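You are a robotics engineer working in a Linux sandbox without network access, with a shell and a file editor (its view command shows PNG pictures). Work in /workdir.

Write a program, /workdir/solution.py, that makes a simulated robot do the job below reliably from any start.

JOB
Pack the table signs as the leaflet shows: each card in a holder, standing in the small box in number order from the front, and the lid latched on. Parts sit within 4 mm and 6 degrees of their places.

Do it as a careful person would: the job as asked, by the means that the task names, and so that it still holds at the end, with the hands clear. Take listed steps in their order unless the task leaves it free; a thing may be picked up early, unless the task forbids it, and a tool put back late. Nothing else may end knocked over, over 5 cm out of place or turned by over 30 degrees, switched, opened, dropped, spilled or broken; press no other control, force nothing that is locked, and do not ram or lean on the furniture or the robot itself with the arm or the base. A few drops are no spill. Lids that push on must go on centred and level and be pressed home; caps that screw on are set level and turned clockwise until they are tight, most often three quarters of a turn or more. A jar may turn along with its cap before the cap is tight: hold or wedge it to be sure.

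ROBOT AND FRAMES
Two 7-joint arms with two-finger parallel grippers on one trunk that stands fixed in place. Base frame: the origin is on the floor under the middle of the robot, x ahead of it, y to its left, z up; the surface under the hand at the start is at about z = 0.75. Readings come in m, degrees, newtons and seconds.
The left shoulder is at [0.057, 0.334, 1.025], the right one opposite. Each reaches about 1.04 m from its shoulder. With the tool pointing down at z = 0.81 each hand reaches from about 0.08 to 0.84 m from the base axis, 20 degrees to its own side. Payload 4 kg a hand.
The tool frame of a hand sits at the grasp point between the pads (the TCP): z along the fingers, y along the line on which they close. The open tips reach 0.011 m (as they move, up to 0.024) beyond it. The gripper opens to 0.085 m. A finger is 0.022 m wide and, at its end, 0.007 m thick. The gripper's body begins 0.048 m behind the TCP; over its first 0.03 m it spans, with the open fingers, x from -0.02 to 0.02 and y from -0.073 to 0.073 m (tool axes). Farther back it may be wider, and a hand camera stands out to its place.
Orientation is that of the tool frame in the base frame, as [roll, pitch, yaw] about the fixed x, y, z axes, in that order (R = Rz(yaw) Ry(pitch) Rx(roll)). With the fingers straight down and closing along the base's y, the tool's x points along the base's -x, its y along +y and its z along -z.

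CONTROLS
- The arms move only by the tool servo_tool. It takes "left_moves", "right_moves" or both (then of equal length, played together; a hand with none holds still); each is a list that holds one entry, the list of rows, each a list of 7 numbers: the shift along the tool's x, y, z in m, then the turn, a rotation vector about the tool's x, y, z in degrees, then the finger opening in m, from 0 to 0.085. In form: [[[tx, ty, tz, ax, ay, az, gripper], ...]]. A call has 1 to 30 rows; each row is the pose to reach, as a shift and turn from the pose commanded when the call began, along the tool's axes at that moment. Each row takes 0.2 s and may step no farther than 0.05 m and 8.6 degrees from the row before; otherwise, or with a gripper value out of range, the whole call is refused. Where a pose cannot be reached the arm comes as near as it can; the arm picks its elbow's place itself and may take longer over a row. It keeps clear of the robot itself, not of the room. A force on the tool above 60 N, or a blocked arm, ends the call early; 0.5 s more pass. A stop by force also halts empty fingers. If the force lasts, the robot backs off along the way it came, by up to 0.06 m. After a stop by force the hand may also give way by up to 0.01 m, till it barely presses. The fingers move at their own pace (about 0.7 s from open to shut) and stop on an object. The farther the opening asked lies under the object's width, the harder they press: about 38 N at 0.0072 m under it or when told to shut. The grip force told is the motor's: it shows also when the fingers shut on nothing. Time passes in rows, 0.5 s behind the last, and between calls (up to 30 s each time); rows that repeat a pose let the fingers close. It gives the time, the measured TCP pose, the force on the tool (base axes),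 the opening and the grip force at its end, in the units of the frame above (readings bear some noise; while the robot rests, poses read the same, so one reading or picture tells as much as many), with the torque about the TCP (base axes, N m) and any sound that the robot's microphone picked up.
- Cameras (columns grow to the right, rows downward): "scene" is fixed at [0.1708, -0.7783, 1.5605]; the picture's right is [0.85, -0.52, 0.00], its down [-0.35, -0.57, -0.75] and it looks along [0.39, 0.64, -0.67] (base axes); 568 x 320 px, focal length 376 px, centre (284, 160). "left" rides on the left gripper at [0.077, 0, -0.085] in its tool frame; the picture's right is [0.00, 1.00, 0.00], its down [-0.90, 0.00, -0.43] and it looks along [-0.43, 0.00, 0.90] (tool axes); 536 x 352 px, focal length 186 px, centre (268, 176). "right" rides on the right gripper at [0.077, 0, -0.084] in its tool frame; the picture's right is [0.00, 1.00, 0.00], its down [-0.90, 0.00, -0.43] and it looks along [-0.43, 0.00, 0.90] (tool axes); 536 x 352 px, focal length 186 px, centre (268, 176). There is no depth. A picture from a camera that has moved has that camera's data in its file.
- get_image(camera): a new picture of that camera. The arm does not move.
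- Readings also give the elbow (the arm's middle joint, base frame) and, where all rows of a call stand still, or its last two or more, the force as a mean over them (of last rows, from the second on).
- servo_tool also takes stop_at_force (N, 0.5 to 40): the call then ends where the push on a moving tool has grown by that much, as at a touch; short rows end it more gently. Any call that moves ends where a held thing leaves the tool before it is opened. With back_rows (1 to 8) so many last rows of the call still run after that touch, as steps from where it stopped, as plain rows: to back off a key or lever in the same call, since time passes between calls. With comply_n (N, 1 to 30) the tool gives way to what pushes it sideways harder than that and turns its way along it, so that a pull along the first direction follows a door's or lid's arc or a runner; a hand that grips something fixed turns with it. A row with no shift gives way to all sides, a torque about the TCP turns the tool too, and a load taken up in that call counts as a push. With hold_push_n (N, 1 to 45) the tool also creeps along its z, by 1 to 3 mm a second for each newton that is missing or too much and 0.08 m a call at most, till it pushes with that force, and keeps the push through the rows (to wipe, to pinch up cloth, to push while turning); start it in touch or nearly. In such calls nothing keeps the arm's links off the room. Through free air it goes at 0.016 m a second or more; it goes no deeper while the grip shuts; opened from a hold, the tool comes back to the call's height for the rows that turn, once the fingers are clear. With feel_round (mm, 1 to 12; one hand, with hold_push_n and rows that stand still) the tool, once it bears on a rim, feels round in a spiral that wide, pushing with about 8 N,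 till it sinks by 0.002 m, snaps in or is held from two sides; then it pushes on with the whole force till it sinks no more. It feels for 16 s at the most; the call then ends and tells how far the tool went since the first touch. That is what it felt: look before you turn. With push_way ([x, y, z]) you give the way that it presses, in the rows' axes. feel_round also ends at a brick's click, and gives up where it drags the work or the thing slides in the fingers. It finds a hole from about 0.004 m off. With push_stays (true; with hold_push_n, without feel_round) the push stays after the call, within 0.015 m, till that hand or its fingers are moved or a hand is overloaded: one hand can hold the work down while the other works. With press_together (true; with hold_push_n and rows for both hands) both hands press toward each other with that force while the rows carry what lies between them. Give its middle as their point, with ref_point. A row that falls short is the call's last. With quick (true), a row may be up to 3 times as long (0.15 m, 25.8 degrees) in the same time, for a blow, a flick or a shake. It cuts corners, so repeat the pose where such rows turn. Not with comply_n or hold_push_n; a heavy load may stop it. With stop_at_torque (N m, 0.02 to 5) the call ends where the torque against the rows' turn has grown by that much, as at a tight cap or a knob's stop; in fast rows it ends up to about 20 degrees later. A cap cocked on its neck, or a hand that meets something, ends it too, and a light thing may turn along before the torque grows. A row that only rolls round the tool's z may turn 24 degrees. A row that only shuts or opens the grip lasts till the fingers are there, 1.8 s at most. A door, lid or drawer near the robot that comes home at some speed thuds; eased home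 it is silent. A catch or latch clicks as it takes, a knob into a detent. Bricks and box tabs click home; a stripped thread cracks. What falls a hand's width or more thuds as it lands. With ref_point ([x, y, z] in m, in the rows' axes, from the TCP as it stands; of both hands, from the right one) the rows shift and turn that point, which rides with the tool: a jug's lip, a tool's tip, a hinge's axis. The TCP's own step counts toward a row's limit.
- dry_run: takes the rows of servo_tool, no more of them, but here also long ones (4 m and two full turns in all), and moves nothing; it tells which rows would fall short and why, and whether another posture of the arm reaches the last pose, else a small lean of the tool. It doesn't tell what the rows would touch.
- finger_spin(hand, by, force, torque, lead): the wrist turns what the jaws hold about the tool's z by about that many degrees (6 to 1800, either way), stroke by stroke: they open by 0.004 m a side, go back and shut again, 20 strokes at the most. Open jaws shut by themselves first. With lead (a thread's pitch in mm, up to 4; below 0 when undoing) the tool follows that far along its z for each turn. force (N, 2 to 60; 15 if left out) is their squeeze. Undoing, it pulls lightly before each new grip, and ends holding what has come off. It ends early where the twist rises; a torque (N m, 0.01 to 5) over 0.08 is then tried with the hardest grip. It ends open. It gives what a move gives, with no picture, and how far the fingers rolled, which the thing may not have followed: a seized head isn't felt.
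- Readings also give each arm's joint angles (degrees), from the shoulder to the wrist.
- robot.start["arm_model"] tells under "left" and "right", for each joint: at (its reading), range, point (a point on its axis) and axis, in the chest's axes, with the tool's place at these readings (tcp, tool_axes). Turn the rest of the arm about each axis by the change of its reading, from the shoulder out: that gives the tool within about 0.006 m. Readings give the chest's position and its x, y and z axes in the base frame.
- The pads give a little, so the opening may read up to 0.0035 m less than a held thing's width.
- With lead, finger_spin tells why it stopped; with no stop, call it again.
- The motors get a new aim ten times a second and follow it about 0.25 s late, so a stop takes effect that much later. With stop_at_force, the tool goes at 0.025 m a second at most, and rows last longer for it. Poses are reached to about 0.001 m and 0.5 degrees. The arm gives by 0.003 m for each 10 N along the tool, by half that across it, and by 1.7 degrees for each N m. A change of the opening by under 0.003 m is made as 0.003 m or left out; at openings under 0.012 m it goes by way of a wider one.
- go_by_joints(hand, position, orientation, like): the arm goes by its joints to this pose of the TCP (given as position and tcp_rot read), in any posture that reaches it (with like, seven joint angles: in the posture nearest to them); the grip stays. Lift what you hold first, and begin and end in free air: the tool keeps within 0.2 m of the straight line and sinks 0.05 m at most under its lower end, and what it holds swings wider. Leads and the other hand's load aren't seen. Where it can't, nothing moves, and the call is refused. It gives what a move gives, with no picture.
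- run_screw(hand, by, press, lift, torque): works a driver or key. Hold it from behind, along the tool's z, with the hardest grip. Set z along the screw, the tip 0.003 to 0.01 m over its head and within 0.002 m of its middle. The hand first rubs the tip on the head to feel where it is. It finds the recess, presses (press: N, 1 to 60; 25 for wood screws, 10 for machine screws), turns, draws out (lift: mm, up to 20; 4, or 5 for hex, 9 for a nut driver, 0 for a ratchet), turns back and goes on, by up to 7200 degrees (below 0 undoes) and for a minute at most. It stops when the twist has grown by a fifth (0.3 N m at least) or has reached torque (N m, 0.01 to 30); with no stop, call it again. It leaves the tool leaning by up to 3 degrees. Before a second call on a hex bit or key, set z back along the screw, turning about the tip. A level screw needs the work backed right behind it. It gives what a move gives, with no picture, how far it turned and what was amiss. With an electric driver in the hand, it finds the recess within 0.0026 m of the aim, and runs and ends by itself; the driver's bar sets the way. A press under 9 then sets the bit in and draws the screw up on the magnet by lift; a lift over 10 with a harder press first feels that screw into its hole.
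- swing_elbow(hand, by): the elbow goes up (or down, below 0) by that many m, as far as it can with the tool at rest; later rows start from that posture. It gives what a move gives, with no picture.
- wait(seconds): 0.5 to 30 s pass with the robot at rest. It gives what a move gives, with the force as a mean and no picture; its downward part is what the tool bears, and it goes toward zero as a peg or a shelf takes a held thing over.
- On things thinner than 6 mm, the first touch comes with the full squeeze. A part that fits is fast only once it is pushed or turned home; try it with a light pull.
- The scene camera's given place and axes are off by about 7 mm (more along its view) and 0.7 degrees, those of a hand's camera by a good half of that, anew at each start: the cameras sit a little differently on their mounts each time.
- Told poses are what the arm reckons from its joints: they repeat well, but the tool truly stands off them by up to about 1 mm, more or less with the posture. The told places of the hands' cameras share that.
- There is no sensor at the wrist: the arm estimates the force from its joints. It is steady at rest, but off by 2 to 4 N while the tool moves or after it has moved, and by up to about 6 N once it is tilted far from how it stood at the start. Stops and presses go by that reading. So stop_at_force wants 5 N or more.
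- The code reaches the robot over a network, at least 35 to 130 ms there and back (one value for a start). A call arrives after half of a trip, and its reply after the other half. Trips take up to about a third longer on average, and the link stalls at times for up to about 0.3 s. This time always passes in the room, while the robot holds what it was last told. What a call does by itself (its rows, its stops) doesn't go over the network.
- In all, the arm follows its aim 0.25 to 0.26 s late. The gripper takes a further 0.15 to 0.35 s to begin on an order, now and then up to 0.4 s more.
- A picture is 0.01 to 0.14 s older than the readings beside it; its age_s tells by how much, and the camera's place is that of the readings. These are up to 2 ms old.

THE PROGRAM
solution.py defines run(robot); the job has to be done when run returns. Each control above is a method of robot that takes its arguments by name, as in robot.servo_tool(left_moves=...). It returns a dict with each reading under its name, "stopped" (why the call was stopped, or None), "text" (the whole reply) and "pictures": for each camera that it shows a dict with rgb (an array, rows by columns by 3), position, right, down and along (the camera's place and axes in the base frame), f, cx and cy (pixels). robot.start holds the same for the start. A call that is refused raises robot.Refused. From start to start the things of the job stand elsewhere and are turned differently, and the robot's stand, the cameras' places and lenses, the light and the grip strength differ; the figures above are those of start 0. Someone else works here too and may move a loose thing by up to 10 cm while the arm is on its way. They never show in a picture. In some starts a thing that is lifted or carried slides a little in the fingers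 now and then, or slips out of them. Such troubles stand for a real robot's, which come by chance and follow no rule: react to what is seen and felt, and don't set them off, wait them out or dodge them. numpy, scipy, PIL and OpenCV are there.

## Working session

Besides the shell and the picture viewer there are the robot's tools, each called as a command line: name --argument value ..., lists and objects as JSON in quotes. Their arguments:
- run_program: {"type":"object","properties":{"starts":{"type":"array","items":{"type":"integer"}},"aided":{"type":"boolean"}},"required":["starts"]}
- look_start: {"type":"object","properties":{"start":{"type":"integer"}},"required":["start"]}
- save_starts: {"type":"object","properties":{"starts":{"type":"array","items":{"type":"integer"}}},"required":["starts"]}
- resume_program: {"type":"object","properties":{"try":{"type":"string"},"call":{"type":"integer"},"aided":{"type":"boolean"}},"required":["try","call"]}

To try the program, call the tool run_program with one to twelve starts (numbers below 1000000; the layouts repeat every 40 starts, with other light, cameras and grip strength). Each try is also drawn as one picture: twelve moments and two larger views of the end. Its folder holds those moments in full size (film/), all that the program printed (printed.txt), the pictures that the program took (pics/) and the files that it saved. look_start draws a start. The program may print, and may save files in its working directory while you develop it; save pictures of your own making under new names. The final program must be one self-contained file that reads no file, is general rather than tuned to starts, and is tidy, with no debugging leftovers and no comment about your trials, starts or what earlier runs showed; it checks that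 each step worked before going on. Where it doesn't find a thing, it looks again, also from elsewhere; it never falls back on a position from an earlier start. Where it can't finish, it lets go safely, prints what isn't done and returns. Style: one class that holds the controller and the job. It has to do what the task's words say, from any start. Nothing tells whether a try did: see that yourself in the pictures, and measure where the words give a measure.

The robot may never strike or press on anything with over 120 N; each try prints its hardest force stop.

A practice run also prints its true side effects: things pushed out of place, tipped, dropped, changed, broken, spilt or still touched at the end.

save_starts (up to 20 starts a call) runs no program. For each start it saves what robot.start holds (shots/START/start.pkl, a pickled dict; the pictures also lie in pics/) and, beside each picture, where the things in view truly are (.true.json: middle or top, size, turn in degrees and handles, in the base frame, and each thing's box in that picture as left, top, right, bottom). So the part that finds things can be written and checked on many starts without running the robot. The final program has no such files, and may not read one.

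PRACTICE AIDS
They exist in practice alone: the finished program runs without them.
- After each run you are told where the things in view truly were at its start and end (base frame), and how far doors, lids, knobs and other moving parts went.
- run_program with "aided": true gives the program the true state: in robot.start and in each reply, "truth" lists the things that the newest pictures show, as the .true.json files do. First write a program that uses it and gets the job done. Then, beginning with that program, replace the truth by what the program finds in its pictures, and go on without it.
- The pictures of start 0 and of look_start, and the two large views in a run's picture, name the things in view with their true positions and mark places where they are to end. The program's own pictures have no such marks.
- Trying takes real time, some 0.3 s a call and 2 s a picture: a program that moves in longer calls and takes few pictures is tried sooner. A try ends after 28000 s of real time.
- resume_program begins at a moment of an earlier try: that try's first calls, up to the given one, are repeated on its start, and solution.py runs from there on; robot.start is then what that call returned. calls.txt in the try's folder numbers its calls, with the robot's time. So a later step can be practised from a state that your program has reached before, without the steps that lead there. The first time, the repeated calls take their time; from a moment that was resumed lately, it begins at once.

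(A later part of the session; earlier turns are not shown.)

run_program --starts '[81,82,83,84,85,86,87,88,89,90,91,94]' --aided true

```text
start 81: the program ran to its end; ended at 600 s after 352 calls; force stops 0; side effects: none; picture: runs/035_start81/film.png
truly, at the start (base frame, m): small clear box middle [0.675, -0.17, 0.797], turned -94.0 degrees; lid with the black handle middle [0.662, -0.463, 0.769], turned 3.0 degrees; acrylic sign holder middle [0.552, 0.058, 0.781], turned -83.0 degrees; red table card middle [0.621, 0.24, 0.791], turned 7.0 degrees; acrylic sign holder middle [0.623, 0.065, 0.781], turned -93.0 degrees; yellow table card middle [0.629, 0.18, 0.791], turned 7.0 degrees; acrylic sign holder middle [0.698, 0.048, 0.781], turned -97.0 degrees; green table card middle [0.617, 0.27, 0.791], turned 7.0 degrees; acrylic sign holder middle [0.846, -0.012, 0.781], turned -95.0 degrees; blue table card middle [0.626, 0.206, 0.791], turned 7.0 degrees; right latch of the small box middle [0.667, -0.284, 0.81], turned to 158.0 degrees (shut 0.0, open 158.0); left latch of the small box middle [0.683, -0.057, 0.81], turned to 158.0 degrees (shut 0.0, open 158.0); card rack middle [0.623, 0.223, 0.76], turned 7.0 degrees; table sign leaflet middle [0.892, -0.366, 0.895], turned -88.0 degrees
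truly, at the end (base frame, m): small clear box middle [0.676, -0.173, 0.797], turned -94.0 degrees; lid with the black handle middle [0.678, -0.167, 0.861], turned 87.0 degrees; acrylic sign holder middle [0.656, -0.171, 0.785], turned -94.0 degrees; red table card middle [0.614, -0.167, 0.793], turned -95.0 degrees; acrylic sign holder middle [0.615, -0.168, 0.785], turned -95.0 degrees; yellow table card middle [0.655, -0.171, 0.793], turned -94.0 degrees; acrylic sign holder middle [0.737, -0.177, 0.785], turned -95.0 degrees; green table card middle [0.696, -0.175, 0.793], turned -95.0 degrees; acrylic sign holder middle [0.696, -0.175, 0.785], turned -95.0 degrees; blue table card middle [0.738, -0.177, 0.793], turned -95.0 degrees; brown kit box left front ear middle [0.567, 0.491, 0.751], turned to -0.0 degrees (shut 90.0, open 0.0); right latch of the small box middle [0.667, -0.294, 0.83], turned to 66.2 degrees (shut 0.0, open 158.0); marker pack middle [0.615, 0.335, 0.759], turned -3.0 degrees; brown kit box left side middle [0.567, 0.613, 0.751], turned to 0.0 degrees (shut 90.0, open 0.0); brown kit box inner wall middle [0.69, 0.431, 0.751], turned to -0.0 degrees (shut 90.0, open 0.0); brown kit box wall top middle [0.69, 0.46, 0.751], turned to -0.0 degrees (shut 90.0, open 0.0)
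truly, parts that move: right latch of the small box turns from 0 (shut) to 158 (open) degrees: 158 at the start, 66.2 to 158 on the way, 66.2 at the end; left latch of the small box turns from 0 (shut) to 158 (open) degrees: 158 at the start, 66.8 to 158 on the way, 66.9 at the end; brown kit box left front ear turns from 90 (shut) to 0 (open) degrees: -0 at the start, -0 to -0 on the way, -0 at the end; brown kit box left side turns from 90 (shut) to 0 (open) degrees: 0 at the start, 0 to 0 on the way, 0 at the end; brown kit box inner wall turns from 90 (shut) to 0 (open) degrees: -0 at the start, -0 to -0 on the way, -0 at the end; brown kit box wall top turns from 90 (shut) to 0 (open) degrees: -0 at the start, -0 to -0 on the way, -0 at the end; brown kit box front wall turns from 90 (shut) to 0 (open) degrees: -0 at the start, -0 to -0 on the way, -0 at the end
Trouble: the lid is not where it was seen.
  (call 273, picture 79)
Trouble: the lid is not to be seen.
  (call 287, picture 85)
Trouble: the box is not to be seen.
  (call 295, picture 89)
Trouble: the lid is not to be seen.
  (call 308, picture 95)
Trouble: the lid is not to be seen.
  (call 323, picture 101)
Trouble: the lid is not to be seen.
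  (call 336, picture 107)
Not done: the lid is not on, nor is what comes after that.
t 600.3 calls 352 pictures 113

start 82: the program ran to its end; ended at 284 s after 173 calls; force stops 0; side effects: none; picture: runs/035_start82/film.png
truly, at the start (base frame, m): small clear box middle [0.561, -0.097, 0.797], turned -107.0 degrees; lid with the black handle middle [0.553, -0.414, 0.769], turned -50.0 degrees; acrylic sign holder middle [0.447, 0.132, 0.781], turned -84.0 degrees; red table card middle [0.511, 0.315, 0.791], turned 5.0 degrees; acrylic sign holder middle [0.53, 0.139, 0.781], turned -89.0 degrees; yellow table card middle [0.516, 0.256, 0.791], turned 5.0 degrees; acrylic sign holder middle [0.606, 0.132, 0.781], turned -86.0 degrees; green table card middle [0.508, 0.345, 0.791], turned 5.0 degrees; acrylic sign holder middle [0.752, 0.117, 0.781], turned -86.0 degrees; blue table card middle [0.514, 0.282, 0.791], turned 5.0 degrees; right latch of the small box middle [0.528, -0.205, 0.81], turned to 158.0 degrees (shut 0.0, open 158.0); left latch of the small box middle [0.595, 0.012, 0.81], turned to 158.0 degrees (shut 0.0, open 158.0); card rack middle [0.513, 0.299, 0.76], turned 5.0 degrees; table sign leaflet middle [0.805, -0.305, 0.895], turned -92.0 degrees; marker pack middle [0.515, 0.435, 0.759], turned -3.0 degrees
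truly, at the end (base frame, m): small clear box middle [0.561, -0.097, 0.797], turned -107.0 degrees; lid with the black handle middle [0.553, -0.414, 0.769], turned -50.0 degrees; acrylic sign holder middle [0.587, -0.104, 0.769], turned -107.0 degrees; red table card middle [0.511, 0.315, 0.791], turned 5.0 degrees; acrylic sign holder middle [0.621, -0.115, 0.785], turned -107.0 degrees; yellow table card middle [0.516, 0.256, 0.791], turned 5.0 degrees; acrylic sign holder middle [0.503, -0.08, 0.785], turned -107.0 degrees; green table card middle [0.508, 0.345, 0.791], turned 5.0 degrees; acrylic sign holder middle [0.529, -0.087, 0.79], turned -107.0 degrees; blue table card middle [0.514, 0.282, 0.791], turned 5.0 degrees; marker pack middle [0.515, 0.435, 0.759], turned -3.0 degrees; card rack middle [0.513, 0.299, 0.76], turned 5.0 degrees; brown kit box left front ear middle [0.467, 0.591, 0.751], turned to -0.0 degrees (shut 90.0, open 0.0); right latch of the small box middle [0.528, -0.205, 0.81], turned to 157.8 degrees (shut 0.0, open 158.0); brown kit box inner wall middle [0.59, 0.531, 0.751], turned to -0.0 degrees (shut 90.0, open 0.0); brown kit box wall top middle [0.59, 0.56, 0.751], turned to -0.0 degrees (shut 90.0, open 0.0)
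truly, parts that move: right latch of the small box turns from 0 (shut) to 158 (open) degrees: 158 at the start, 157.8 to 158 on the way, 157.8 at the end; left latch of the small box turns from 0 (shut) to 158 (open) degrees: 158 at the start, 157.8 to 158 on the way, 157.8 at the end; brown kit box left front ear turns from 90 (shut) to 0 (open) degrees: -0 at the start, -0 to -0 on the way, -0 at the end; brown kit box inner wall turns from 90 (shut) to 0 (open) degrees: -0 at the start, -0 to -0 on the way, -0 at the end; brown kit box wall top turns from 90 (shut) to 0 (open) degrees: -0 at the start, -0 to -0 on the way, -0 at the end; brown kit box front wall turns from 90 (shut) to 0 (open) degrees: -0 at the start, -0 to -0 on the way, -0 at the end
  MISS fill_bay right [ 10.9   3.1 -14.3  -1.4   1.2  -0.6] [ 538.  -100.8  835.6   -0.2  -25.    72.8] [-16.  45. -46. 103.  23.  27.  38.] call 95
Trouble: no holder is to be seen.
  (call 105, picture 30)
Trouble: no holder is to be seen.
  (call 118, picture 36)
Trouble: no holder is to be seen.
  (call 131, picture 42)
Trouble: no holder is to be seen.
  (call 146, picture 48)
Trouble: no holder is to be seen.
  (call 159, picture 54)
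Not done: the holder for the yellow card is not in its bay, nor is what comes after that.
t 283.7 calls 173 pictures 60

start 83: the program ran to its end; ended at 333 s after 189 calls; force stops 0; side effects: none; picture: runs/035_start83/film.png
truly, at the start (base frame, m): small clear box middle [0.607, -0.134, 0.797], turned -92.0 degrees; lid with the black handle middle [0.646, -0.438, 0.769], turned 175.0 degrees; acrylic sign holder middle [0.513, 0.16, 0.781], turned 91.0 degrees; red table card middle [0.706, 0.272, 0.791], turned -7.0 degrees; acrylic sign holder middle [0.582, 0.077, 0.781], turned -91.0 degrees; yellow table card middle [0.699, 0.212, 0.791], turned -7.0 degrees; acrylic sign holder middle [0.664, 0.096, 0.781], turned -85.0 degrees; green table card middle [0.71, 0.302, 0.791], turned -7.0 degrees; acrylic sign holder middle [0.812, 0.062, 0.781], turned -73.0 degrees; blue table card middle [0.702, 0.238, 0.791], turned -7.0 degrees; right latch of the small box middle [0.603, -0.247, 0.81], turned to 158.0 degrees (shut 0.0, open 158.0); left latch of the small box middle [0.611, -0.02, 0.81], turned to 158.0 degrees (shut 0.0, open 158.0); table sign leaflet middle [0.85, -0.305, 0.895], turned -88.0 degrees; marker pack middle [0.565, 0.385, 0.759], turned -3.0 degrees; card rack middle [0.704, 0.255, 0.76], turned -7.0 degrees
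truly, at the end (base frame, m): small clear box middle [0.607, -0.134, 0.797], turned -92.0 degrees; lid with the black handle middle [0.646, -0.438, 0.769], turned 175.0 degrees; acrylic sign holder middle [0.586, -0.133, 0.785], turned 88.0 degrees; red table card middle [0.706, 0.272, 0.791], turned -7.0 degrees; acrylic sign holder middle [0.669, -0.135, 0.785], turned -92.0 degrees; yellow table card middle [0.699, 0.212, 0.791], turned -7.0 degrees; acrylic sign holder middle [0.545, -0.131, 0.785], turned -92.0 degrees; green table card middle [0.71, 0.302, 0.791], turned -7.0 degrees; acrylic sign holder middle [0.624, -0.133, 0.789], turned -93.0 degrees; blue table card middle [0.702, 0.238, 0.791], turned -7.0 degrees; marker pack middle [0.565, 0.385, 0.759], turned -3.0 degrees; brown kit box left front ear middle [0.517, 0.541, 0.751], turned to -0.0 degrees (shut 90.0, open 0.0); right latch of the small box middle [0.603, -0.247, 0.81], turned to 157.8 degrees (shut 0.0, open 158.0); brown kit box inner wall middle [0.64, 0.481, 0.751], turned to -0.0 degrees (shut 90.0, open 0.0); brown kit box wall top middle [0.64, 0.51, 0.751], turned to -0.0 degrees (shut 90.0, open 0.0); brown kit box front wall middle [0.64, 0.54, 0.751], turned to -0.0 degrees (shut 90.0, open 0.0)
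truly, parts that move: right latch of the small box turns from 0 (shut) to 158 (open) degrees: 158 at the start, 157.8 to 158 on the way, 157.8 at the end; left latch of the small box turns from 0 (shut) to 158 (open) degrees: 158 at the start, 157.8 to 158 on the way, 157.8 at the end; brown kit box left front ear turns from 90 (shut) to 0 (open) degrees: -0 at the start, -0 to -0 on the way, -0 at the end; brown kit box inner wall turns from 90 (shut) to 0 (open) degrees: -0 at the start, -0 to -0 on the way, -0 at the end; brown kit box wall top turns from 90 (shut) to 0 (open) degrees: -0 at the start, -0 to -0 on the way, -0 at the end; brown kit box front wall turns from 90 (shut) to 0 (open) degrees: -0 at the start, -0 to -0 on the way, -0 at the end; brown kit box left side turns from 90 (shut) to 0 (open) degrees: 0 at the start, 0 to 0 on the way, 0 at the end
  MISS grasp right [ 0.8  2.6 -3.5 -0.4  0.   0.3] [786.9  49.3 816.5 -24.1  -8.5 108.9] [ 15.  72. -42.  38.  41.  52.  68.] call 89
  MISS take_holder right [-0.5 -3.2  3.9  0.4 -0.1 -0.1] [787.7  49.8 835.8 -24.4  -8.7 108.6] [ 15.  71. -42.  38.  40.  54.  69.] call 91
Trouble: no holder is to be seen.
  (call 106, picture 30)
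Trouble: no holder is to be seen.
  (call 119, picture 36)
Trouble: no holder is to be seen.
  (call 132, picture 42)
Trouble: no holder is to be seen.
  (call 147, picture 48)
Trouble: no holder is to be seen.
  (call 160, picture 54)
Trouble: no holder is to be seen.
  (call 173, picture 60)
Not done: the holder for the green card is not in its bay, nor is what comes after that.
t 332.6 calls 189 pictures 66

start 84: the program ran to its end; ended at 447 s after 282 calls; force stops 0; side effects: none; picture: runs/035_start84/film.png
truly, at the start (base frame, m): small clear box middle [0.528, -0.191, 0.797], turned -93.0 degrees; lid with the black handle middle [0.487, -0.474, 0.769], turned -114.0 degrees; acrylic sign holder middle [0.425, 0.063, 0.781], turned -80.0 degrees; red table card middle [0.566, 0.236, 0.791], turned -10.0 degrees; acrylic sign holder middle [0.491, 0.057, 0.781], turned -89.0 degrees; yellow table card middle [0.556, 0.177, 0.791], turned -10.0 degrees; acrylic sign holder middle [0.561, 0.037, 0.781], turned -94.0 degrees; green table card middle [0.572, 0.266, 0.791], turned -10.0 degrees; acrylic sign holder middle [0.683, 0.02, 0.781], turned -91.0 degrees; blue table card middle [0.56, 0.203, 0.791], turned -10.0 degrees; card rack middle [0.563, 0.219, 0.76], turned -10.0 degrees; left latch of the small box middle [0.533, -0.077, 0.81], turned to 158.0 degrees (shut 0.0, open 158.0); right latch of the small box middle [0.522, -0.304, 0.81], turned to 158.0 degrees (shut 0.0, open 158.0); marker pack middle [0.465, 0.335, 0.759], turned -3.0 degrees; red timer middle [0.615, 0.335, 0.759], turned -95.0 degrees; brown kit box inner wall middle [0.54, 0.431, 0.751], turned to -0.0 degrees (shut 90.0, open 0.0)
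truly, at the end (base frame, m): small clear box middle [0.527, -0.191, 0.797], turned -93.0 degrees; lid with the black handle middle [0.528, -0.191, 0.85], turned -93.0 degrees; acrylic sign holder middle [0.506, -0.189, 0.785], turned -93.0 degrees; red table card middle [0.466, -0.187, 0.793], turned -93.0 degrees; acrylic sign holder middle [0.466, -0.188, 0.785], turned -93.0 degrees; yellow table card middle [0.506, -0.188, 0.793], turned -93.0 degrees; acrylic sign holder middle [0.588, -0.194, 0.785], turned -93.0 degrees; green table card middle [0.547, -0.191, 0.793], turned -93.0 degrees; acrylic sign holder middle [0.547, -0.191, 0.785], turned -93.0 degrees; blue table card middle [0.588, -0.194, 0.793], turned -93.0 degrees; right latch of the small box middle [0.521, -0.299, 0.84], turned to -0.0 degrees (shut 0.0, open 158.0); brown kit box left front ear middle [0.417, 0.491, 0.751], turned to -0.0 degrees (shut 90.0, open 0.0); marker pack middle [0.465, 0.335, 0.759], turned -3.0 degrees; brown kit box inner wall middle [0.54, 0.431, 0.751], turned to -0.0 degrees (shut 90.0, open 0.0); brown kit box wall top middle [0.54, 0.46, 0.751], turned to -0.0 degrees (shut 90.0, open 0.0); brown kit box front wall middle [0.54, 0.49, 0.751], turned to -0.0 degrees (shut 90.0, open 0.0)
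truly, parts that move: left latch of the small box turns from 0 (shut) to 158 (open) degrees: 158 at the start, -0 to 158 on the way, 0 at the end; right latch of the small box turns from 0 (shut) to 158 (open) degrees: 158 at the start, -0 to 158 on the way, -0 at the end; brown kit box inner wall turns from 90 (shut) to 0 (open) degrees: -0 at the start, -0 to -0 on the way, -0 at the end; brown kit box left front ear turns from 90 (shut) to 0 (open) degrees: -0 at the start, -0 to -0 on the way, -0 at the end; brown kit box wall top turns from 90 (shut) to 0 (open) degrees: -0 at the start, -0 to -0 on the way, -0 at the end; brown kit box front wall turns from 90 (shut) to 0 (open) degrees: -0 at the start, -0 to -0 on the way, -0 at the end; brown kit box right front ear turns from 90 (shut) to 0 (open) degrees: -0 at the start, -0 to -0 on the way, -0 at the end; brown kit box left side turns from 90 (shut) to 0 (open) degrees: 0 at the start, 0 to 0 on the way, 0 at the end
The signs are packed and the lid is latched.
t 447.0 calls 282 pictures 81

start 85: the program ran to its end; ended at 460 s after 282 calls; force stops 0; side effects: none; picture: runs/035_start85/film.png
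truly, at the start (base frame, m): small clear box middle [0.559, -0.038, 0.797], turned -91.0 degrees; lid with the black handle middle [0.591, -0.34, 0.769], turned 91.0 degrees; acrylic sign holder middle [0.467, 0.173, 0.781], turned -90.0 degrees; red table card middle [0.638, 0.368, 0.791], turned 9.0 degrees; acrylic sign holder middle [0.535, 0.173, 0.781], turned -95.0 degrees; yellow table card middle [0.648, 0.309, 0.791], turned 9.0 degrees; acrylic sign holder middle [0.614, 0.183, 0.781], turned -88.0 degrees; green table card middle [0.633, 0.398, 0.791], turned 9.0 degrees; acrylic sign holder middle [0.766, 0.141, 0.781], turned -106.0 degrees; blue table card middle [0.644, 0.335, 0.791], turned 9.0 degrees; right latch of the small box middle [0.558, -0.151, 0.81], turned to 158.0 degrees (shut 0.0, open 158.0); card rack middle [0.641, 0.351, 0.76], turned 9.0 degrees; marker pack middle [0.515, 0.485, 0.759], turned -3.0 degrees; red timer middle [0.665, 0.485, 0.759], turned -95.0 degrees; left latch of the small box middle [0.56, 0.076, 0.81], turned to 158.0 degrees (shut 0.0, open 158.0); brown kit box inner wall middle [0.59, 0.581, 0.751], turned to -0.0 degrees (shut 90.0, open 0.0)
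truly, at the end (base frame, m): small clear box middle [0.559, -0.039, 0.797], turned -91.0 degrees; lid with the black handle middle [0.56, -0.038, 0.85], turned 89.0 degrees; acrylic sign holder middle [0.538, -0.039, 0.785], turned -91.0 degrees; red table card middle [0.497, -0.039, 0.793], turned -90.0 degrees; acrylic sign holder middle [0.62, -0.041, 0.785], turned -91.0 degrees; yellow table card middle [0.538, -0.039, 0.793], turned -91.0 degrees; acrylic sign holder middle [0.498, -0.039, 0.785], turned -90.0 degrees; green table card middle [0.579, -0.039, 0.793], turned -91.0 degrees; acrylic sign holder middle [0.579, -0.04, 0.785], turned -91.0 degrees; blue table card middle [0.62, -0.04, 0.793], turned -91.0 degrees; marker pack middle [0.515, 0.485, 0.759], turned -3.0 degrees; card rack middle [0.642, 0.345, 0.76], turned 9.0 degrees; right latch of the small box middle [0.558, -0.147, 0.84], turned to -0.0 degrees (shut 0.0, open 158.0); red timer middle [0.665, 0.485, 0.759], turned -95.0 degrees; left latch of the small box middle [0.56, 0.068, 0.84], turned to -0.0 degrees (shut 0.0, open 158.0)
truly, parts that move: right latch of the small box turns from 0 (shut) to 158 (open) degrees: 158 at the start, -0 to 158 on the way, -0 at the end; left latch of the small box turns from 0 (shut) to 158 (open) degrees: 158 at the start, -0 to 158 on the way, -0 at the end; brown kit box inner wall turns from 90 (shut) to 0 (open) degrees: -0 at the start, -0 to -0 on the way, -0 at the end; brown kit box left front ear turns from 90 (shut) to 0 (open) degrees: -0 at the start, -0 to -0 on the way, -0 at the end; brown kit box wall top turns from 90 (shut) to 0 (open) degrees: -0 at the start, -0 to -0 on the way, -0 at the end; brown kit box front wall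 turns from 90 (shut) to 0 (open) degrees: -0 at the start, -0 to -0 on the way, -0 at the end; brown kit box right front ear turns from 90 (shut) to 0 (open) degrees: -0 at the start, -0 to -0 on the way, -0 at the end
The signs are packed and the lid is latched.
t 459.9 calls 282 pictures 81

start 86: the program ran to its end; ended at 321 s after 189 calls; force stops 0; side effects: none; picture: runs/035_start86/film.png
truly, at the start (base frame, m): small clear box middle [0.572, -0.183, 0.797], turned -90.0 degrees; lid with the black handle middle [0.565, -0.449, 0.769], turned -176.0 degrees; acrylic sign holder middle [0.457, 0.04, 0.781], turned -92.0 degrees; red table card middle [0.704, 0.222, 0.791], turned 16.0 degrees; acrylic sign holder middle [0.538, 0.054, 0.781], turned -83.0 degrees; yellow table card middle [0.721, 0.164, 0.791], turned 16.0 degrees; acrylic sign holder middle [0.623, 0.039, 0.781], turned -85.0 degrees; green table card middle [0.696, 0.251, 0.791], turned 16.0 degrees; acrylic sign holder middle [0.81, -0.001, 0.781], turned -64.0 degrees; blue table card middle [0.714, 0.19, 0.791], turned 16.0 degrees; right latch of the small box middle [0.572, -0.297, 0.81], turned to 158.0 degrees (shut 0.0, open 158.0); brown kit box left side middle [0.467, 0.613, 0.751], turned to 0.0 degrees (shut 90.0, open 0.0); brown kit box left front ear middle [0.467, 0.491, 0.751], turned to -0.0 degrees (shut 90.0, open 0.0); left latch of the small box middle [0.573, -0.07, 0.81], turned to 158.0 degrees (shut 0.0, open 158.0); brown kit box left back ear middle [0.467, 0.736, 0.751], turned to 0.0 degrees (shut 90.0, open 0.0); brown kit box middle [0.59, 0.613, 0.751], turned 0.0 degrees
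truly, at the end (base frame, m): small clear box middle [0.572, -0.183, 0.797], turned -90.0 degrees; lid with the black handle middle [0.565, -0.449, 0.769], turned -176.0 degrees; acrylic sign holder middle [0.552, -0.183, 0.785], turned -90.0 degrees; red table card middle [0.704, 0.222, 0.791], turned 16.0 degrees; acrylic sign holder middle [0.634, -0.183, 0.785], turned -90.0 degrees; yellow table card middle [0.721, 0.164, 0.791], turned 16.0 degrees; acrylic sign holder middle [0.51, -0.183, 0.785], turned -90.0 degrees; green table card middle [0.696, 0.251, 0.791], turned 16.0 degrees; acrylic sign holder middle [0.589, -0.183, 0.789], turned -90.0 degrees; blue table card middle [0.714, 0.19, 0.791], turned 16.0 degrees; brown kit box left front ear middle [0.467, 0.491, 0.751], turned to -0.0 degrees (shut 90.0, open 0.0); right latch of the small box middle [0.572, -0.297, 0.81], turned to 157.9 degrees (shut 0.0, open 158.0); marker pack middle [0.515, 0.335, 0.759], turned -3.0 degrees; brown kit box inner wall middle [0.59, 0.431, 0.751], turned to -0.0 degrees (shut 90.0, open 0.0); brown kit box wall top middle [0.59, 0.46, 0.751], turned to -0.0 degrees (shut 90.0, open 0.0); brown kit box front wall middle [0.59, 0.49, 0.751], turned to -0.0 degrees (shut 90.0, open 0.0)
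truly, parts that move: right latch of the small box turns from 0 (shut) to 158 (open) degrees: 158 at the start, 157.9 to 158 on the way, 157.9 at the end; brown kit box left side turns from 90 (shut) to 0 (open) degrees: 0 at the start, 0 to 0 on the way, 0 at the end; brown kit box left front ear turns from 90 (shut) to 0 (open) degrees: -0 at the start, -0 to -0 on the way, -0 at the end; left latch of the small box turns from 0 (shut) to 158 (open) degrees: 158 at the start, 157.9 to 158 on the way, 157.9 at the end; brown kit box left back ear turns from 90 (shut) to 0 (open) degrees: 0 at the start, 0 to 0 on the way, 0 at the end; brown kit box inner wall turns from 90 (shut) to 0 (open) degrees: -0 at the start, -0 to -0 on the way, -0 at the end; brown kit box wall top turns from 90 (shut) to 0 (open) degrees: -0 at the start, -0 to -0 on the way, -0 at the end; brown kit box front wall turns from 90 (shut) to 0 (open) degrees: -0 at the start, -0 to -0 on the way, -0 at the end
  MISS grasp right [ 0.   3.1 -4.5 -0.3  0.1 -0.1] [784.8 -12.8 816.7 -24.   -0.  116. ] [ 13.  66. -31.  48.  35.  48.  77.] call 89
  MISS take_holder right [-0.1 -3.4  5.   0.4 -0.1 -0. ] [785.7 -12.3 837.1 -24.3  -0.  116.1] [ 13.  65. -31.  48.  35.  50.  77.] call 91
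Trouble: no holder is to be seen.
  (call 106, picture 30)
Trouble: no holder is to be seen.
  (call 119, picture 36)
Trouble: no holder is to be seen.
  (call 132, picture 42)
Trouble: no holder is to be seen.
  (call 147, picture 48)
Trouble: no holder is to be seen.
  (call 160, picture 54)
Trouble: no holder is to be seen.
  (call 173, picture 60)
Not done: the holder for the green card is not in its bay, nor is what comes after that.
t 321.5 calls 189 pictures 66

start 87: the program ran to its end; ended at 307 s after 199 calls; force stops 0; side effects: none; picture: runs/035_start87/film.png
truly, at the start (base frame, m): small clear box middle [0.609, -0.194, 0.797], turned -81.0 degrees; lid with the black handle middle [0.636, -0.47, 0.769], turned -72.0 degrees; acrylic sign holder middle [0.516, 0.041, 0.781], turned -84.0 degrees; red table card middle [0.663, 0.236, 0.791], turned -7.0 degrees; acrylic sign holder middle [0.598, 0.03, 0.781], turned -88.0 degrees; yellow table card middle [0.656, 0.176, 0.791], turned -7.0 degrees; acrylic sign holder middle [0.68, 0.047, 0.781], turned -86.0 degrees; green table card middle [0.667, 0.266, 0.791], turned -7.0 degrees; acrylic sign holder middle [0.824, -0.002, 0.781], turned -88.0 degrees; blue table card middle [0.659, 0.202, 0.791], turned -7.0 degrees; card rack middle [0.661, 0.219, 0.76], turned -7.0 degrees; marker pack middle [0.565, 0.335, 0.759], turned -3.0 degrees; left latch of the small box middle [0.59, -0.082, 0.81], turned to 158.0 degrees (shut 0.0, open 158.0); red timer middle [0.715, 0.335, 0.759], turned -95.0 degrees; right latch of the small box middle [0.627, -0.306, 0.81], turned to 158.0 degrees (shut 0.0, open 158.0); brown kit box inner wall middle [0.64, 0.431, 0.751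], turned to -0.0 degrees (shut 90.0, open 0.0)
truly, at the end (base frame, m): small clear box middle [0.609, -0.194, 0.797], turned -81.0 degrees; lid with the black handle middle [0.636, -0.47, 0.769], turned -72.0 degrees; acrylic sign holder middle [0.589, -0.197, 0.785], turned -80.0 degrees; red table card middle [0.548, -0.204, 0.793], turned -81.0 degrees; acrylic sign holder middle [0.669, -0.184, 0.785], turned -81.0 degrees; yellow table card middle [0.589, -0.196, 0.793], turned -80.0 degrees; acrylic sign holder middle [0.548, -0.204, 0.785], turned -81.0 degrees; green table card middle [0.629, -0.191, 0.793], turned -81.0 degrees; acrylic sign holder middle [0.629, -0.191, 0.785], turned -81.0 degrees; blue table card middle [0.636, 0.11, 0.751], turned -10.0 degrees; brown kit box left front ear middle [0.517, 0.491, 0.751], turned to -0.0 degrees (shut 90.0, open 0.0); marker pack middle [0.565, 0.335, 0.759], turned -3.0 degrees; right latch of the small box middle [0.627, -0.306, 0.81], turned to 157.8 degrees (shut 0.0, open 158.0); brown kit box left side middle [0.517, 0.613, 0.751], turned to 0.0 degrees (shut 90.0, open 0.0); brown kit box inner wall middle [0.64, 0.431, 0.751], turned to -0.0 degrees (shut 90.0, open 0.0); brown kit box wall top middle [0.64, 0.46, 0.751], turned to -0.0 degrees (shut 90.0, open 0.0)
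truly, parts that move: left latch of the small box turns from 0 (shut) to 158 (open) degrees: 158 at the start, 157.8 to 158 on the way, 157.8 at the end; right latch of the small box turns from 0 (shut) to 158 (open) degrees: 158 at the start, 157.8 to 158 on the way, 157.8 at the end; brown kit box inner wall turns from 90 (shut) to 0 (open) degrees: -0 at the start, -0 to -0 on the way, -0 at the end; brown kit box left front ear turns from 90 (shut) to 0 (open) degrees: -0 at the start, -0 to -0 on the way, -0 at the end; brown kit box left side turns from 90 (shut) to 0 (open) degrees: 0 at the start, 0 to 0 on the way, 0 at the end; brown kit box wall top turns from 90 (shut) to 0 (open) degrees: -0 at the start, -0 to -0 on the way, -0 at the end; brown kit box front wall turns from 90 (shut) to 0 (open) degrees: -0 at the start, -0 to -0 on the way, -0 at the end; brown kit box right front ear turns from 90 (shut) to 0 (open) degrees: -0 at the start, -0 to -0 on the way, -0 at the end
  thud measure_card call 185
Trouble: the left hand lost what it held.
  (call 185, picture 53)
the blue card lies flat call 199
t 307.4 calls 199 pictures 59

start 88: the program ran to its end; ended at 459 s after 285 calls; force stops 1, the hardest at 60 N; side effects: none; picture: runs/035_start88/film.png
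truly, at the start (base frame, m): small clear box middle [0.546, -0.188, 0.797], turned -102.0 degrees; lid with the black handle middle [0.573, -0.476, 0.769], turned -90.0 degrees; acrylic sign holder middle [0.452, 0.08, 0.781], turned -89.0 degrees; red table card middle [0.579, 0.214, 0.791], turned 9.0 degrees; acrylic sign holder middle [0.545, 0.033, 0.781], turned -90.0 degrees; yellow table card middle [0.589, 0.155, 0.791], turned 9.0 degrees; acrylic sign holder middle [0.608, 0.032, 0.781], turned -92.0 degrees; green table card middle [0.574, 0.244, 0.791], turned 9.0 degrees; acrylic sign holder middle [0.781, -0.046, 0.781], turned -116.0 degrees; blue table card middle [0.585, 0.181, 0.791], turned 9.0 degrees; right latch of the small box middle [0.522, -0.299, 0.81], turned to 158.0 degrees (shut 0.0, open 158.0); left latch of the small box middle [0.57, -0.077, 0.81], turned to 158.0 degrees (shut 0.0, open 158.0); card rack middle [0.582, 0.198, 0.76], turned 9.0 degrees; marker pack middle [0.515, 0.335, 0.759], turned -3.0 degrees; red timer middle [0.665, 0.335, 0.759], turned -95.0 degrees
truly, at the end (base frame, m): small clear box middle [0.549, -0.189, 0.797], turned -102.0 degrees; lid with the black handle middle [0.55, -0.191, 0.85], turned -103.0 degrees; acrylic sign holder middle [0.529, -0.184, 0.785], turned -103.0 degrees; red table card middle [0.49, -0.174, 0.793], turned -102.0 degrees; acrylic sign holder middle [0.609, -0.201, 0.785], turned -102.0 degrees; yellow table card middle [0.529, -0.183, 0.793], turned -102.0 degrees; acrylic sign holder middle [0.49, -0.175, 0.785], turned -102.0 degrees; green table card middle [0.57, -0.191, 0.793], turned -102.0 degrees; acrylic sign holder middle [0.57, -0.192, 0.785], turned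 -102.0 degrees; blue table card middle [0.608, -0.2, 0.793], turned -102.0 degrees; right latch of the small box middle [0.526, -0.294, 0.84], turned to -0.0 degrees (shut 0.0, open 158.0); brown kit box left front ear middle [0.467, 0.491, 0.751], turned to -0.0 degrees (shut 90.0, open 0.0); marker pack middle [0.515, 0.335, 0.759], turned -3.0 degrees; brown kit box inner wall middle [0.59, 0.431, 0.751], turned to -0.0 degrees (shut 90.0, open 0.0); brown kit box wall top middle [0.59, 0.46, 0.751], turned to -0.0 degrees (shut 90.0, open 0.0); brown kit box front wall middle [0.59, 0.49, 0.751], turned to -0.0 degrees (shut 90.0, open 0.0)
truly, parts that move: right latch of the small box turns from 0 (shut) to 158 (open) degrees: 158 at the start, -0 to 158 on the way, -0 at the end; left latch of the small box turns from 0 (shut) to 158 (open) degrees: 158 at the start, 0 to 158 on the way, -0 at the end; brown kit box left front ear turns from 90 (shut) to 0 (open) degrees: -0 at the start, -0 to -0 on the way, -0 at the end; brown kit box inner wall turns from 90 (shut) to 0 (open) degrees: -0 at the start, -0 to -0 on the way, -0 at the end; brown kit box wall top turns from 90 (shut) to 0 (open) degrees: -0 at the start, -0 to -0 on the way, -0 at the end; brown kit box front wall turns from 90 (shut) to 0 (open) degrees: -0 at the start, -0 to -0 on the way, -0 at the end; brown kit box right front ear turns from 90 (shut) to 0 (open) degrees: -0 at the start, -0 to -0 on the way, -0 at the end
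The signs are packed and the lid is latched.
t 458.8 calls 285 pictures 81

start 89: the program ran to its end; ended at 250 s after 135 calls; force stops 0; side effects: sign holder is still touched; picture: runs/035_start89/film.png
truly, at the start (base frame, m): small clear box middle [0.571, -0.218, 0.797], turned -82.0 degrees; lid with the black handle middle [0.566, -0.489, 0.769], turned -72.0 degrees; acrylic sign holder middle [0.463, 0.025, 0.781], turned -84.0 degrees; red table card middle [0.685, 0.228, 0.791], turned -15.0 degrees; acrylic sign holder middle [0.541, 0.034, 0.781], turned -103.0 degrees; yellow table card middle [0.669, 0.17, 0.791], turned -15.0 degrees; acrylic sign holder middle [0.622, 0.016, 0.781], turned -95.0 degrees; green table card middle [0.693, 0.257, 0.791], turned -15.0 degrees; acrylic sign holder middle [0.785, -0.019, 0.781], turned -82.0 degrees; blue table card middle [0.676, 0.195, 0.791], turned -15.0 degrees; left latch of the small box middle [0.556, -0.105, 0.81], turned to 158.0 degrees (shut 0.0, open 158.0); right latch of the small box middle [0.586, -0.33, 0.81], turned to 158.0 degrees (shut 0.0, open 158.0); marker pack middle [0.515, 0.335, 0.759], turned -3.0 degrees; card rack middle [0.681, 0.211, 0.76], turned -15.0 degrees
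truly, at the end (base frame, m): small clear box middle [0.596, -0.206, 0.797], turned -70.0 degrees; lid with the black handle middle [0.566, -0.489, 0.769], turned -72.0 degrees; acrylic sign holder middle [0.421, -0.428, 1.028], turned -150.0 degrees; red table card middle [0.685, 0.228, 0.791], turned -15.0 degrees; acrylic sign holder middle [0.654, -0.186, 0.789], turned -71.0 degrees; yellow table card middle [0.669, 0.17, 0.791], turned -15.0 degrees; acrylic sign holder middle [0.597, 0.036, 0.761], turned -171.0 degrees; green table card middle [0.693, 0.257, 0.791], turned -15.0 degrees; acrylic sign holder middle [0.785, -0.019, 0.781], turned -82.0 degrees; blue table card middle [0.676, 0.195, 0.791], turned -15.0 degrees; brown kit box left front ear middle [0.467, 0.491, 0.751], turned to -0.0 degrees (shut 90.0, open 0.0); marker pack middle [0.515, 0.335, 0.759], turned -3.0 degrees; right latch of the small box middle [0.634, -0.313, 0.81], turned to 158.0 degrees (shut 0.0, open 158.0); brown kit box inner wall middle [0.59, 0.431, 0.751], turned to -0.0 degrees (shut 90.0, open 0.0); brown kit box wall top middle [0.59, 0.46, 0.751], turned to -0.0 degrees (shut 90.0, open 0.0); brown kit box front wall middle [0.59, 0.49, 0.751], turned to -0.0 degrees (shut 90.0, open 0.0)
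truly, parts that move: left latch of the small box turns from 0 (shut) to 158 (open) degrees: 158 at the start, 157.5 to 158 on the way, 158 at the end; right latch of the small box turns from 0 (shut) to 158 (open) degrees: 158 at the start, 157.5 to 158 on the way, 158 at the end; brown kit box left front ear turns from 90 (shut) to 0 (open) degrees: -0 at the start, -0 to -0 on the way, -0 at the end; brown kit box inner wall turns from 90 (shut) to 0 (open) degrees: -0 at the start, -0 to -0 on the way, -0 at the end; brown kit box wall top turns from 90 (shut) to 0 (open) degrees: -0 at the start, -0 to -0 on the way, -0 at the end; brown kit box front wall turns from 90 (shut) to 0 (open) degrees: -0 at the start, -0 to -0 on the way, -0 at the end; brown kit box left side turns from 90 (shut) to 0 (open) degrees: 0 at the start, 0 to 0 on the way, 0 at the end
  MISS fill_bay right [ 4.5  2.4 -7.3 -0.5 -0.1 -0.3] [ 620.5 -209.8  838.8  -10.     0.    97.8] [ -5.  45. -32.  87.  33.  46.  60.] call 28
  MISS fill_bay right [-6.1  4.2 -5.8 -0.6 -0.5  0.9] [ 630.2 -193.9  836.5  -10.     0.   107.3] [ -7.  47. -34.  84.  35.  48.  68.] call 31
Trouble: the right hand lost what it held.
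  (call 48, picture 14)
  MISS fill_bay right [  0.5  -0.2 -19.5  -0.3  -0.4  -0.1] [ 629.6 -191.8  839.1   -9.9    0.   108.5] [-14.  52. -53.  84.  50.  57.  60.] call 74
Trouble: the box is not where it was seen.
  (call 75, picture 24)
  MISS survey right [-0.9  0.7 19.7  0.3  0.4  0.1] [ 626.1 -192.5  925.   -10.2    0.4  108.5] [-15.  50. -56.  79.  46.  64.  63.] call 77
Trouble: the right hand lost what it held.
  (call 88, picture 28)
  MISS fill_bay right [ -0.2   9.2 -24.2  -2.7  -0.4   0.3] [ 642.6 -188.8  839.2  -10.1    0.1  109.8] [ -8.  48. -39.  82.  37.  50.  69.] call 115
Trouble: the right arm fell short.
  (call 115, picture 37)
  MISS survey right [-0.1 -8.5 24.9  2.8  0.4 -0. ] [ 647.2 -187.3  925.   -12.8    0.5  109.5] [ -8.  46. -41.  77.  34.  58.  73.] call 117
Trouble: the right arm fell short.
  (call 117, picture 37)
  MISS fill_bay right [ -0.    9.3 -20.2  -3.   -0.3  -0.1] [ 642.3 -191.5  837.4  -10.1    0.1  109.6] [-150.  -45. -145.   83.  -36.   49.  126.] call 132
Trouble: the right arm fell short.
  (call 132, picture 42)
  MISS survey right [-0.6  1.4 22.9  2.9  0.3 -0. ] [ 647.6 -189.6 1080.   -13.1    0.4  109.6] [-152.  -39. -140.   55.  -28.   83.  114.] call 134
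Trouble: the right arm fell short.
Not done: the holder for the blue card is not in its bay, nor is what comes after that.
t 250.0 calls 135 pictures 42

start 90: the program ran to its end; ended at 519 s after 312 calls; force stops 0; side effects: none; picture: runs/035_start90/film.png
truly, at the start (base frame, m): small clear box middle [0.637, -0.207, 0.797], turned -96.0 degrees; lid with the black handle middle [0.617, -0.466, 0.769], turned 91.0 degrees; acrylic sign holder middle [0.495, 0.044, 0.781], turned -87.0 degrees; red table card middle [0.589, 0.211, 0.791], turned 3.0 degrees; acrylic sign holder middle [0.59, 0.024, 0.781], turned -88.0 degrees; yellow table card middle [0.592, 0.151, 0.791], turned 3.0 degrees; acrylic sign holder middle [0.676, 0.04, 0.781], turned -83.0 degrees; green table card middle [0.588, 0.241, 0.791], turned 3.0 degrees; acrylic sign holder middle [0.784, 0.066, 0.781], turned -104.0 degrees; blue table card middle [0.591, 0.178, 0.791], turned 3.0 degrees; right latch of the small box middle [0.625, -0.32, 0.81], turned to 158.0 degrees (shut 0.0, open 158.0); left latch of the small box middle [0.65, -0.094, 0.81], turned to 158.0 degrees (shut 0.0, open 158.0); card rack middle [0.59, 0.195, 0.76], turned 3.0 degrees; marker pack middle [0.565, 0.335, 0.759], turned -3.0 degrees; red timer middle [0.715, 0.335, 0.759], turned -95.0 degrees; brown kit box inner wall middle [0.64, 0.431, 0.751], turned to -0.0 degrees (shut 90.0, open 0.0)
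truly, at the end (base frame, m): small clear box middle [0.638, -0.208, 0.797], turned -97.0 degrees; lid with the black handle middle [0.638, -0.207, 0.85], turned 84.0 degrees; acrylic sign holder middle [0.618, -0.206, 0.785], turned -96.0 degrees; red table card middle [0.578, -0.202, 0.793], turned -96.0 degrees; acrylic sign holder middle [0.577, -0.202, 0.785], turned -96.0 degrees; yellow table card middle [0.618, -0.206, 0.793], turned -96.0 degrees; acrylic sign holder middle [0.699, -0.215, 0.785], turned -96.0 degrees; green table card middle [0.658, -0.211, 0.793], turned -96.0 degrees; acrylic sign holder middle [0.658, -0.211, 0.785], turned -96.0 degrees; blue table card middle [0.699, -0.215, 0.793], turned -96.0 degrees; right latch of the small box middle [0.626, -0.315, 0.84], turned to 0.0 degrees (shut 0.0, open 158.0); brown kit box left front ear middle [0.517, 0.491, 0.751], turned to -0.0 degrees (shut 90.0, open 0.0); marker pack middle [0.565, 0.335, 0.759], turned -3.0 degrees; brown kit box left side middle [0.517, 0.613, 0.751], turned to 0.0 degrees (shut 90.0, open 0.0); brown kit box inner wall middle [0.64, 0.431, 0.751], turned to -0.0 degrees (shut 90.0, open 0.0); brown kit box wall top middle [0.64, 0.46, 0.751], turned to -0.0 degrees (shut 90.0, open 0.0)
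truly, parts that move: right latch of the small box turns from 0 (shut) to 158 (open) degrees: 158 at the start, -0 to 158 on the way, 0 at the end; left latch of the small box turns from 0 (shut) to 158 (open) degrees: 158 at the start, -0 to 158 on the way, -0 at the end; brown kit box inner wall turns from 90 (shut) to 0 (open) degrees: -0 at the start, -0 to -0 on the way, -0 at the end; brown kit box left front ear turns from 90 (shut) to 0 (open) degrees: -0 at the start, -0 to -0 on the way, -0 at the end; brown kit box left side turns from 90 (shut) to 0 (open) degrees: 0 at the start, 0 to 0 on the way, 0 at the end; brown kit box wall top turns from 90 (shut) to 0 (open) degrees: -0 at the start, -0 to -0 on the way, -0 at the end; brown kit box front wall turns from 90 (shut) to 0 (open) degrees: -0 at the start, -0 to -0 on the way, -0 at the end; brown kit box left back ear turns from 90 (shut) to 0 (open) degrees: 0 at the start, 0 to 0 on the way, 0 at the end
The signs are packed and the lid is latched.
t 519.1 calls 312 pictures 85

start 91: the program ran to its end; ended at 501 s after 304 calls; force stops 0; side effects: none; picture: runs/035_start91/film.png
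truly, at the start (base frame, m): small clear box middle [0.671, -0.1, 0.797], turned -82.0 degrees; lid with the black handle middle [0.686, -0.395, 0.769], turned 18.0 degrees; acrylic sign holder middle [0.543, 0.168, 0.781], turned -93.0 degrees; red table card middle [0.657, 0.337, 0.791], turned 6.0 degrees; acrylic sign holder middle [0.641, 0.119, 0.781], turned -102.0 degrees; yellow table card middle [0.663, 0.278, 0.791], turned 6.0 degrees; acrylic sign holder middle [0.715, 0.162, 0.781], turned -87.0 degrees; green table card middle [0.654, 0.367, 0.791], turned 6.0 degrees; acrylic sign holder middle [0.899, 0.064, 0.781], turned -61.0 degrees; blue table card middle [0.66, 0.304, 0.791], turned 6.0 degrees; right latch of the small box middle [0.687, -0.212, 0.81], turned to 158.0 degrees (shut 0.0, open 158.0); left latch of the small box middle [0.655, 0.012, 0.81], turned to 158.0 degrees (shut 0.0, open 158.0); card rack middle [0.659, 0.32, 0.76], turned 6.0 degrees; marker pack middle [0.615, 0.435, 0.759], turned -3.0 degrees
truly, at the end (base frame, m): small clear box middle [0.673, -0.1, 0.797], turned -82.0 degrees; lid with the black handle middle [0.674, -0.1, 0.85], turned 98.0 degrees; acrylic sign holder middle [0.652, -0.103, 0.785], turned -82.0 degrees; red table card middle [0.611, -0.108, 0.793], turned -82.0 degrees; acrylic sign holder middle [0.734, -0.092, 0.785], turned -83.0 degrees; yellow table card middle [0.652, -0.102, 0.793], turned -82.0 degrees; acrylic sign holder middle [0.612, -0.108, 0.785], turned -82.0 degrees; green table card middle [0.693, -0.097, 0.793], turned -82.0 degrees; acrylic sign holder middle [0.693, -0.097, 0.785], turned -82.0 degrees; blue table card middle [0.734, -0.091, 0.793], turned -83.0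 degrees; marker pack middle [0.615, 0.435, 0.759], turned -3.0 degrees; brown kit box left front ear middle [0.567, 0.591, 0.751], turned to -0.0 degrees (shut 90.0, open 0.0); card rack middle [0.658, 0.327, 0.76], turned 5.0 degrees; right latch of the small box middle [0.688, -0.206, 0.84], turned to 0.0 degrees (shut 0.0, open 158.0); brown kit box inner wall middle [0.69, 0.531, 0.751], turned to -0.0 degrees (shut 90.0, open 0.0); brown kit box wall top middle [0.69, 0.56, 0.751], turned to -0.0 degrees (shut 90.0, open 0.0)
truly, parts that move: right latch of the small box turns from 0 (shut) to 158 (open) degrees: 158 at the start, -0 to 158 on the way, 0 at the end; left latch of the small box turns from 0 (shut) to 158 (open) degrees: 158 at the start, -0 to 158 on the way, 0 at the end; brown kit box left front ear turns from 90 (shut) to 0 (open) degrees: -0 at the start, -0 to -0 on the way, -0 at the end; brown kit box inner wall turns from 90 (shut) to 0 (open) degrees: -0 at the start, -0 to -0 on the way, -0 at the end; brown kit box wall top turns from 90 (shut) to 0 (open) degrees: -0 at the start, -0 to -0 on the way, -0 at the end; brown kit box front wall turns from 90 (shut) to 0 (open) degrees: -0 at the start, -0 to -0 on the way, -0 at the end
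The signs are packed and the lid is latched.
t 500.9 calls 304 pictures 85

start 94: the program ran to its end; ended at 403 s after 239 calls; force stops 0; side effects: none; picture: runs/035_start94/film.png
truly, at the start (base frame, m): small clear box middle [0.681, -0.114, 0.797], turned -87.0 degrees; lid with the black handle middle [0.662, -0.43, 0.769], turned -95.0 degrees; acrylic sign holder middle [0.543, 0.151, 0.781], turned -89.0 degrees; red table card middle [0.677, 0.314, 0.791], turned -3.0 degrees; acrylic sign holder middle [0.636, 0.097, 0.781], turned -92.0 degrees; yellow table card middle [0.674, 0.254, 0.791], turned -3.0 degrees; acrylic sign holder middle [0.705, 0.134, 0.781], turned -94.0 degrees; green table card middle [0.678, 0.344, 0.791], turned -3.0 degrees; acrylic sign holder middle [0.885, 0.09, 0.781], turned -64.0 degrees; blue table card middle [0.675, 0.28, 0.791], turned -3.0 degrees; right latch of the small box middle [0.687, -0.228, 0.81], turned to 158.0 degrees (shut 0.0, open 158.0); left latch of the small box middle [0.675, -0.001, 0.81], turned to 158.0 degrees (shut 0.0, open 158.0)
truly, at the end (base frame, m): small clear box middle [0.682, -0.114, 0.797], turned -87.0 degrees; lid with the black handle middle [0.662, -0.43, 0.769], turned -95.0 degrees; acrylic sign holder middle [0.662, -0.114, 0.785], turned -87.0 degrees; red table card middle [0.677, 0.314, 0.791], turned -3.0 degrees; acrylic sign holder middle [0.618, -0.117, 0.786], turned -87.0 degrees; yellow table card middle [0.674, 0.254, 0.791], turned -3.0 degrees; acrylic sign holder middle [0.743, -0.111, 0.785], turned -87.0 degrees; green table card middle [0.678, 0.344, 0.791], turned -3.0 degrees; acrylic sign holder middle [0.648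, -0.116, 0.793], turned -87.0 degrees; blue table card middle [0.675, 0.28, 0.791], turned -3.0 degrees; marker pack middle [0.615, 0.435, 0.759], turned -3.0 degrees; brown kit box left front ear middle [0.567, 0.591, 0.751], turned to -0.0 degrees (shut 90.0, open 0.0); card rack middle [0.676, 0.297, 0.76], turned -3.0 degrees; right latch of the small box middle [0.687, -0.227, 0.81], turned to 157.7 degrees (shut 0.0, open 158.0); brown kit box inner wall middle [0.69, 0.531, 0.751], turned to -0.0 degrees (shut 90.0, open 0.0); brown kit box wall top middle [0.69, 0.56, 0.751], turned to -0.0 degrees (shut 90.0, open 0.0)
truly, parts that move: right latch of the small box turns from 0 (shut) to 158 (open) degrees: 158 at the start, 157.7 to 158 on the way, 157.7 at the end; left latch of the small box turns from 0 (shut) to 158 (open) degrees: 158 at the start, 157.7 to 158 on the way, 157.7 at the end; brown kit box left front ear turns from 90 (shut) to 0 (open) degrees: -0 at the start, -0 to -0 on the way, -0 at the end; brown kit box inner wall turns from 90 (shut) to 0 (open) degrees: -0 at the start, -0 to -0 on the way, -0 at the end; brown kit box wall top turns from 90 (shut) to 0 (open) degrees: -0 at the start, -0 to -0 on the way, -0 at the end; brown kit box left side turns from 90 (shut) to 0 (open) degrees: 0 at the start, 0 to 0 on the way, 0 at the end; brown kit box front wall turns from 90 (shut) to 0 (open) degrees: -0 at the start, -0 to -0 on the way, -0 at the end
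  MISS fill_bay right [-2.8  1.5 -5.5 -0.3 -0.2  0.1] [ 659.6 -114.1  836.4    0.2    0.    93.2] [  5.  61. -40.  55.  36.  74.  55.] call 72
  MISS fill_bay right [-1.8  1.3 -7.7 -0.2 -0.2  0.1] [ 660.3 -115.   834.1    0.2    0.    93.3] [  5.  61. -40.  55.  36.  74.  56.] call 75
Trouble: the holder has been moved.
  (call 105, picture 29)
  MISS fill_bay right [ 3.2 -0.4 -5.3 -0.1  0.3 -0.2] [ 660.5 -121.8  836.     0.1  -17.8   93.1] [-11.  64. -55.  63.  33.  65.  61.] call 132
  MISS fill_bay right [ 4.2 -0.3 -7.2 -0.1  0.3 -0. ] [ 660.6 -122.2  833.5    0.1  -17.8   93.1] [-11.  64. -54.  63.  33.  65.  61.] call 135
Trouble: no holder is to be seen.
  (call 143, picture 41)
Trouble: no holder is to be seen.
  (call 156, picture 47)
Trouble: no holder is to be seen.
  (call 171, picture 53)
Trouble: no holder is to be seen.
  (call 184, picture 59)
Trouble: no holder is to be seen.
  (call 197, picture 65)
Trouble: no holder is to be seen.
  (call 212, picture 71)
Trouble: no holder is to be seen.
  (call 225, picture 77)
Not done: the holder for the green card is not in its bay, nor is what comes after that.
t 403.2 calls 239 pictures 83
```

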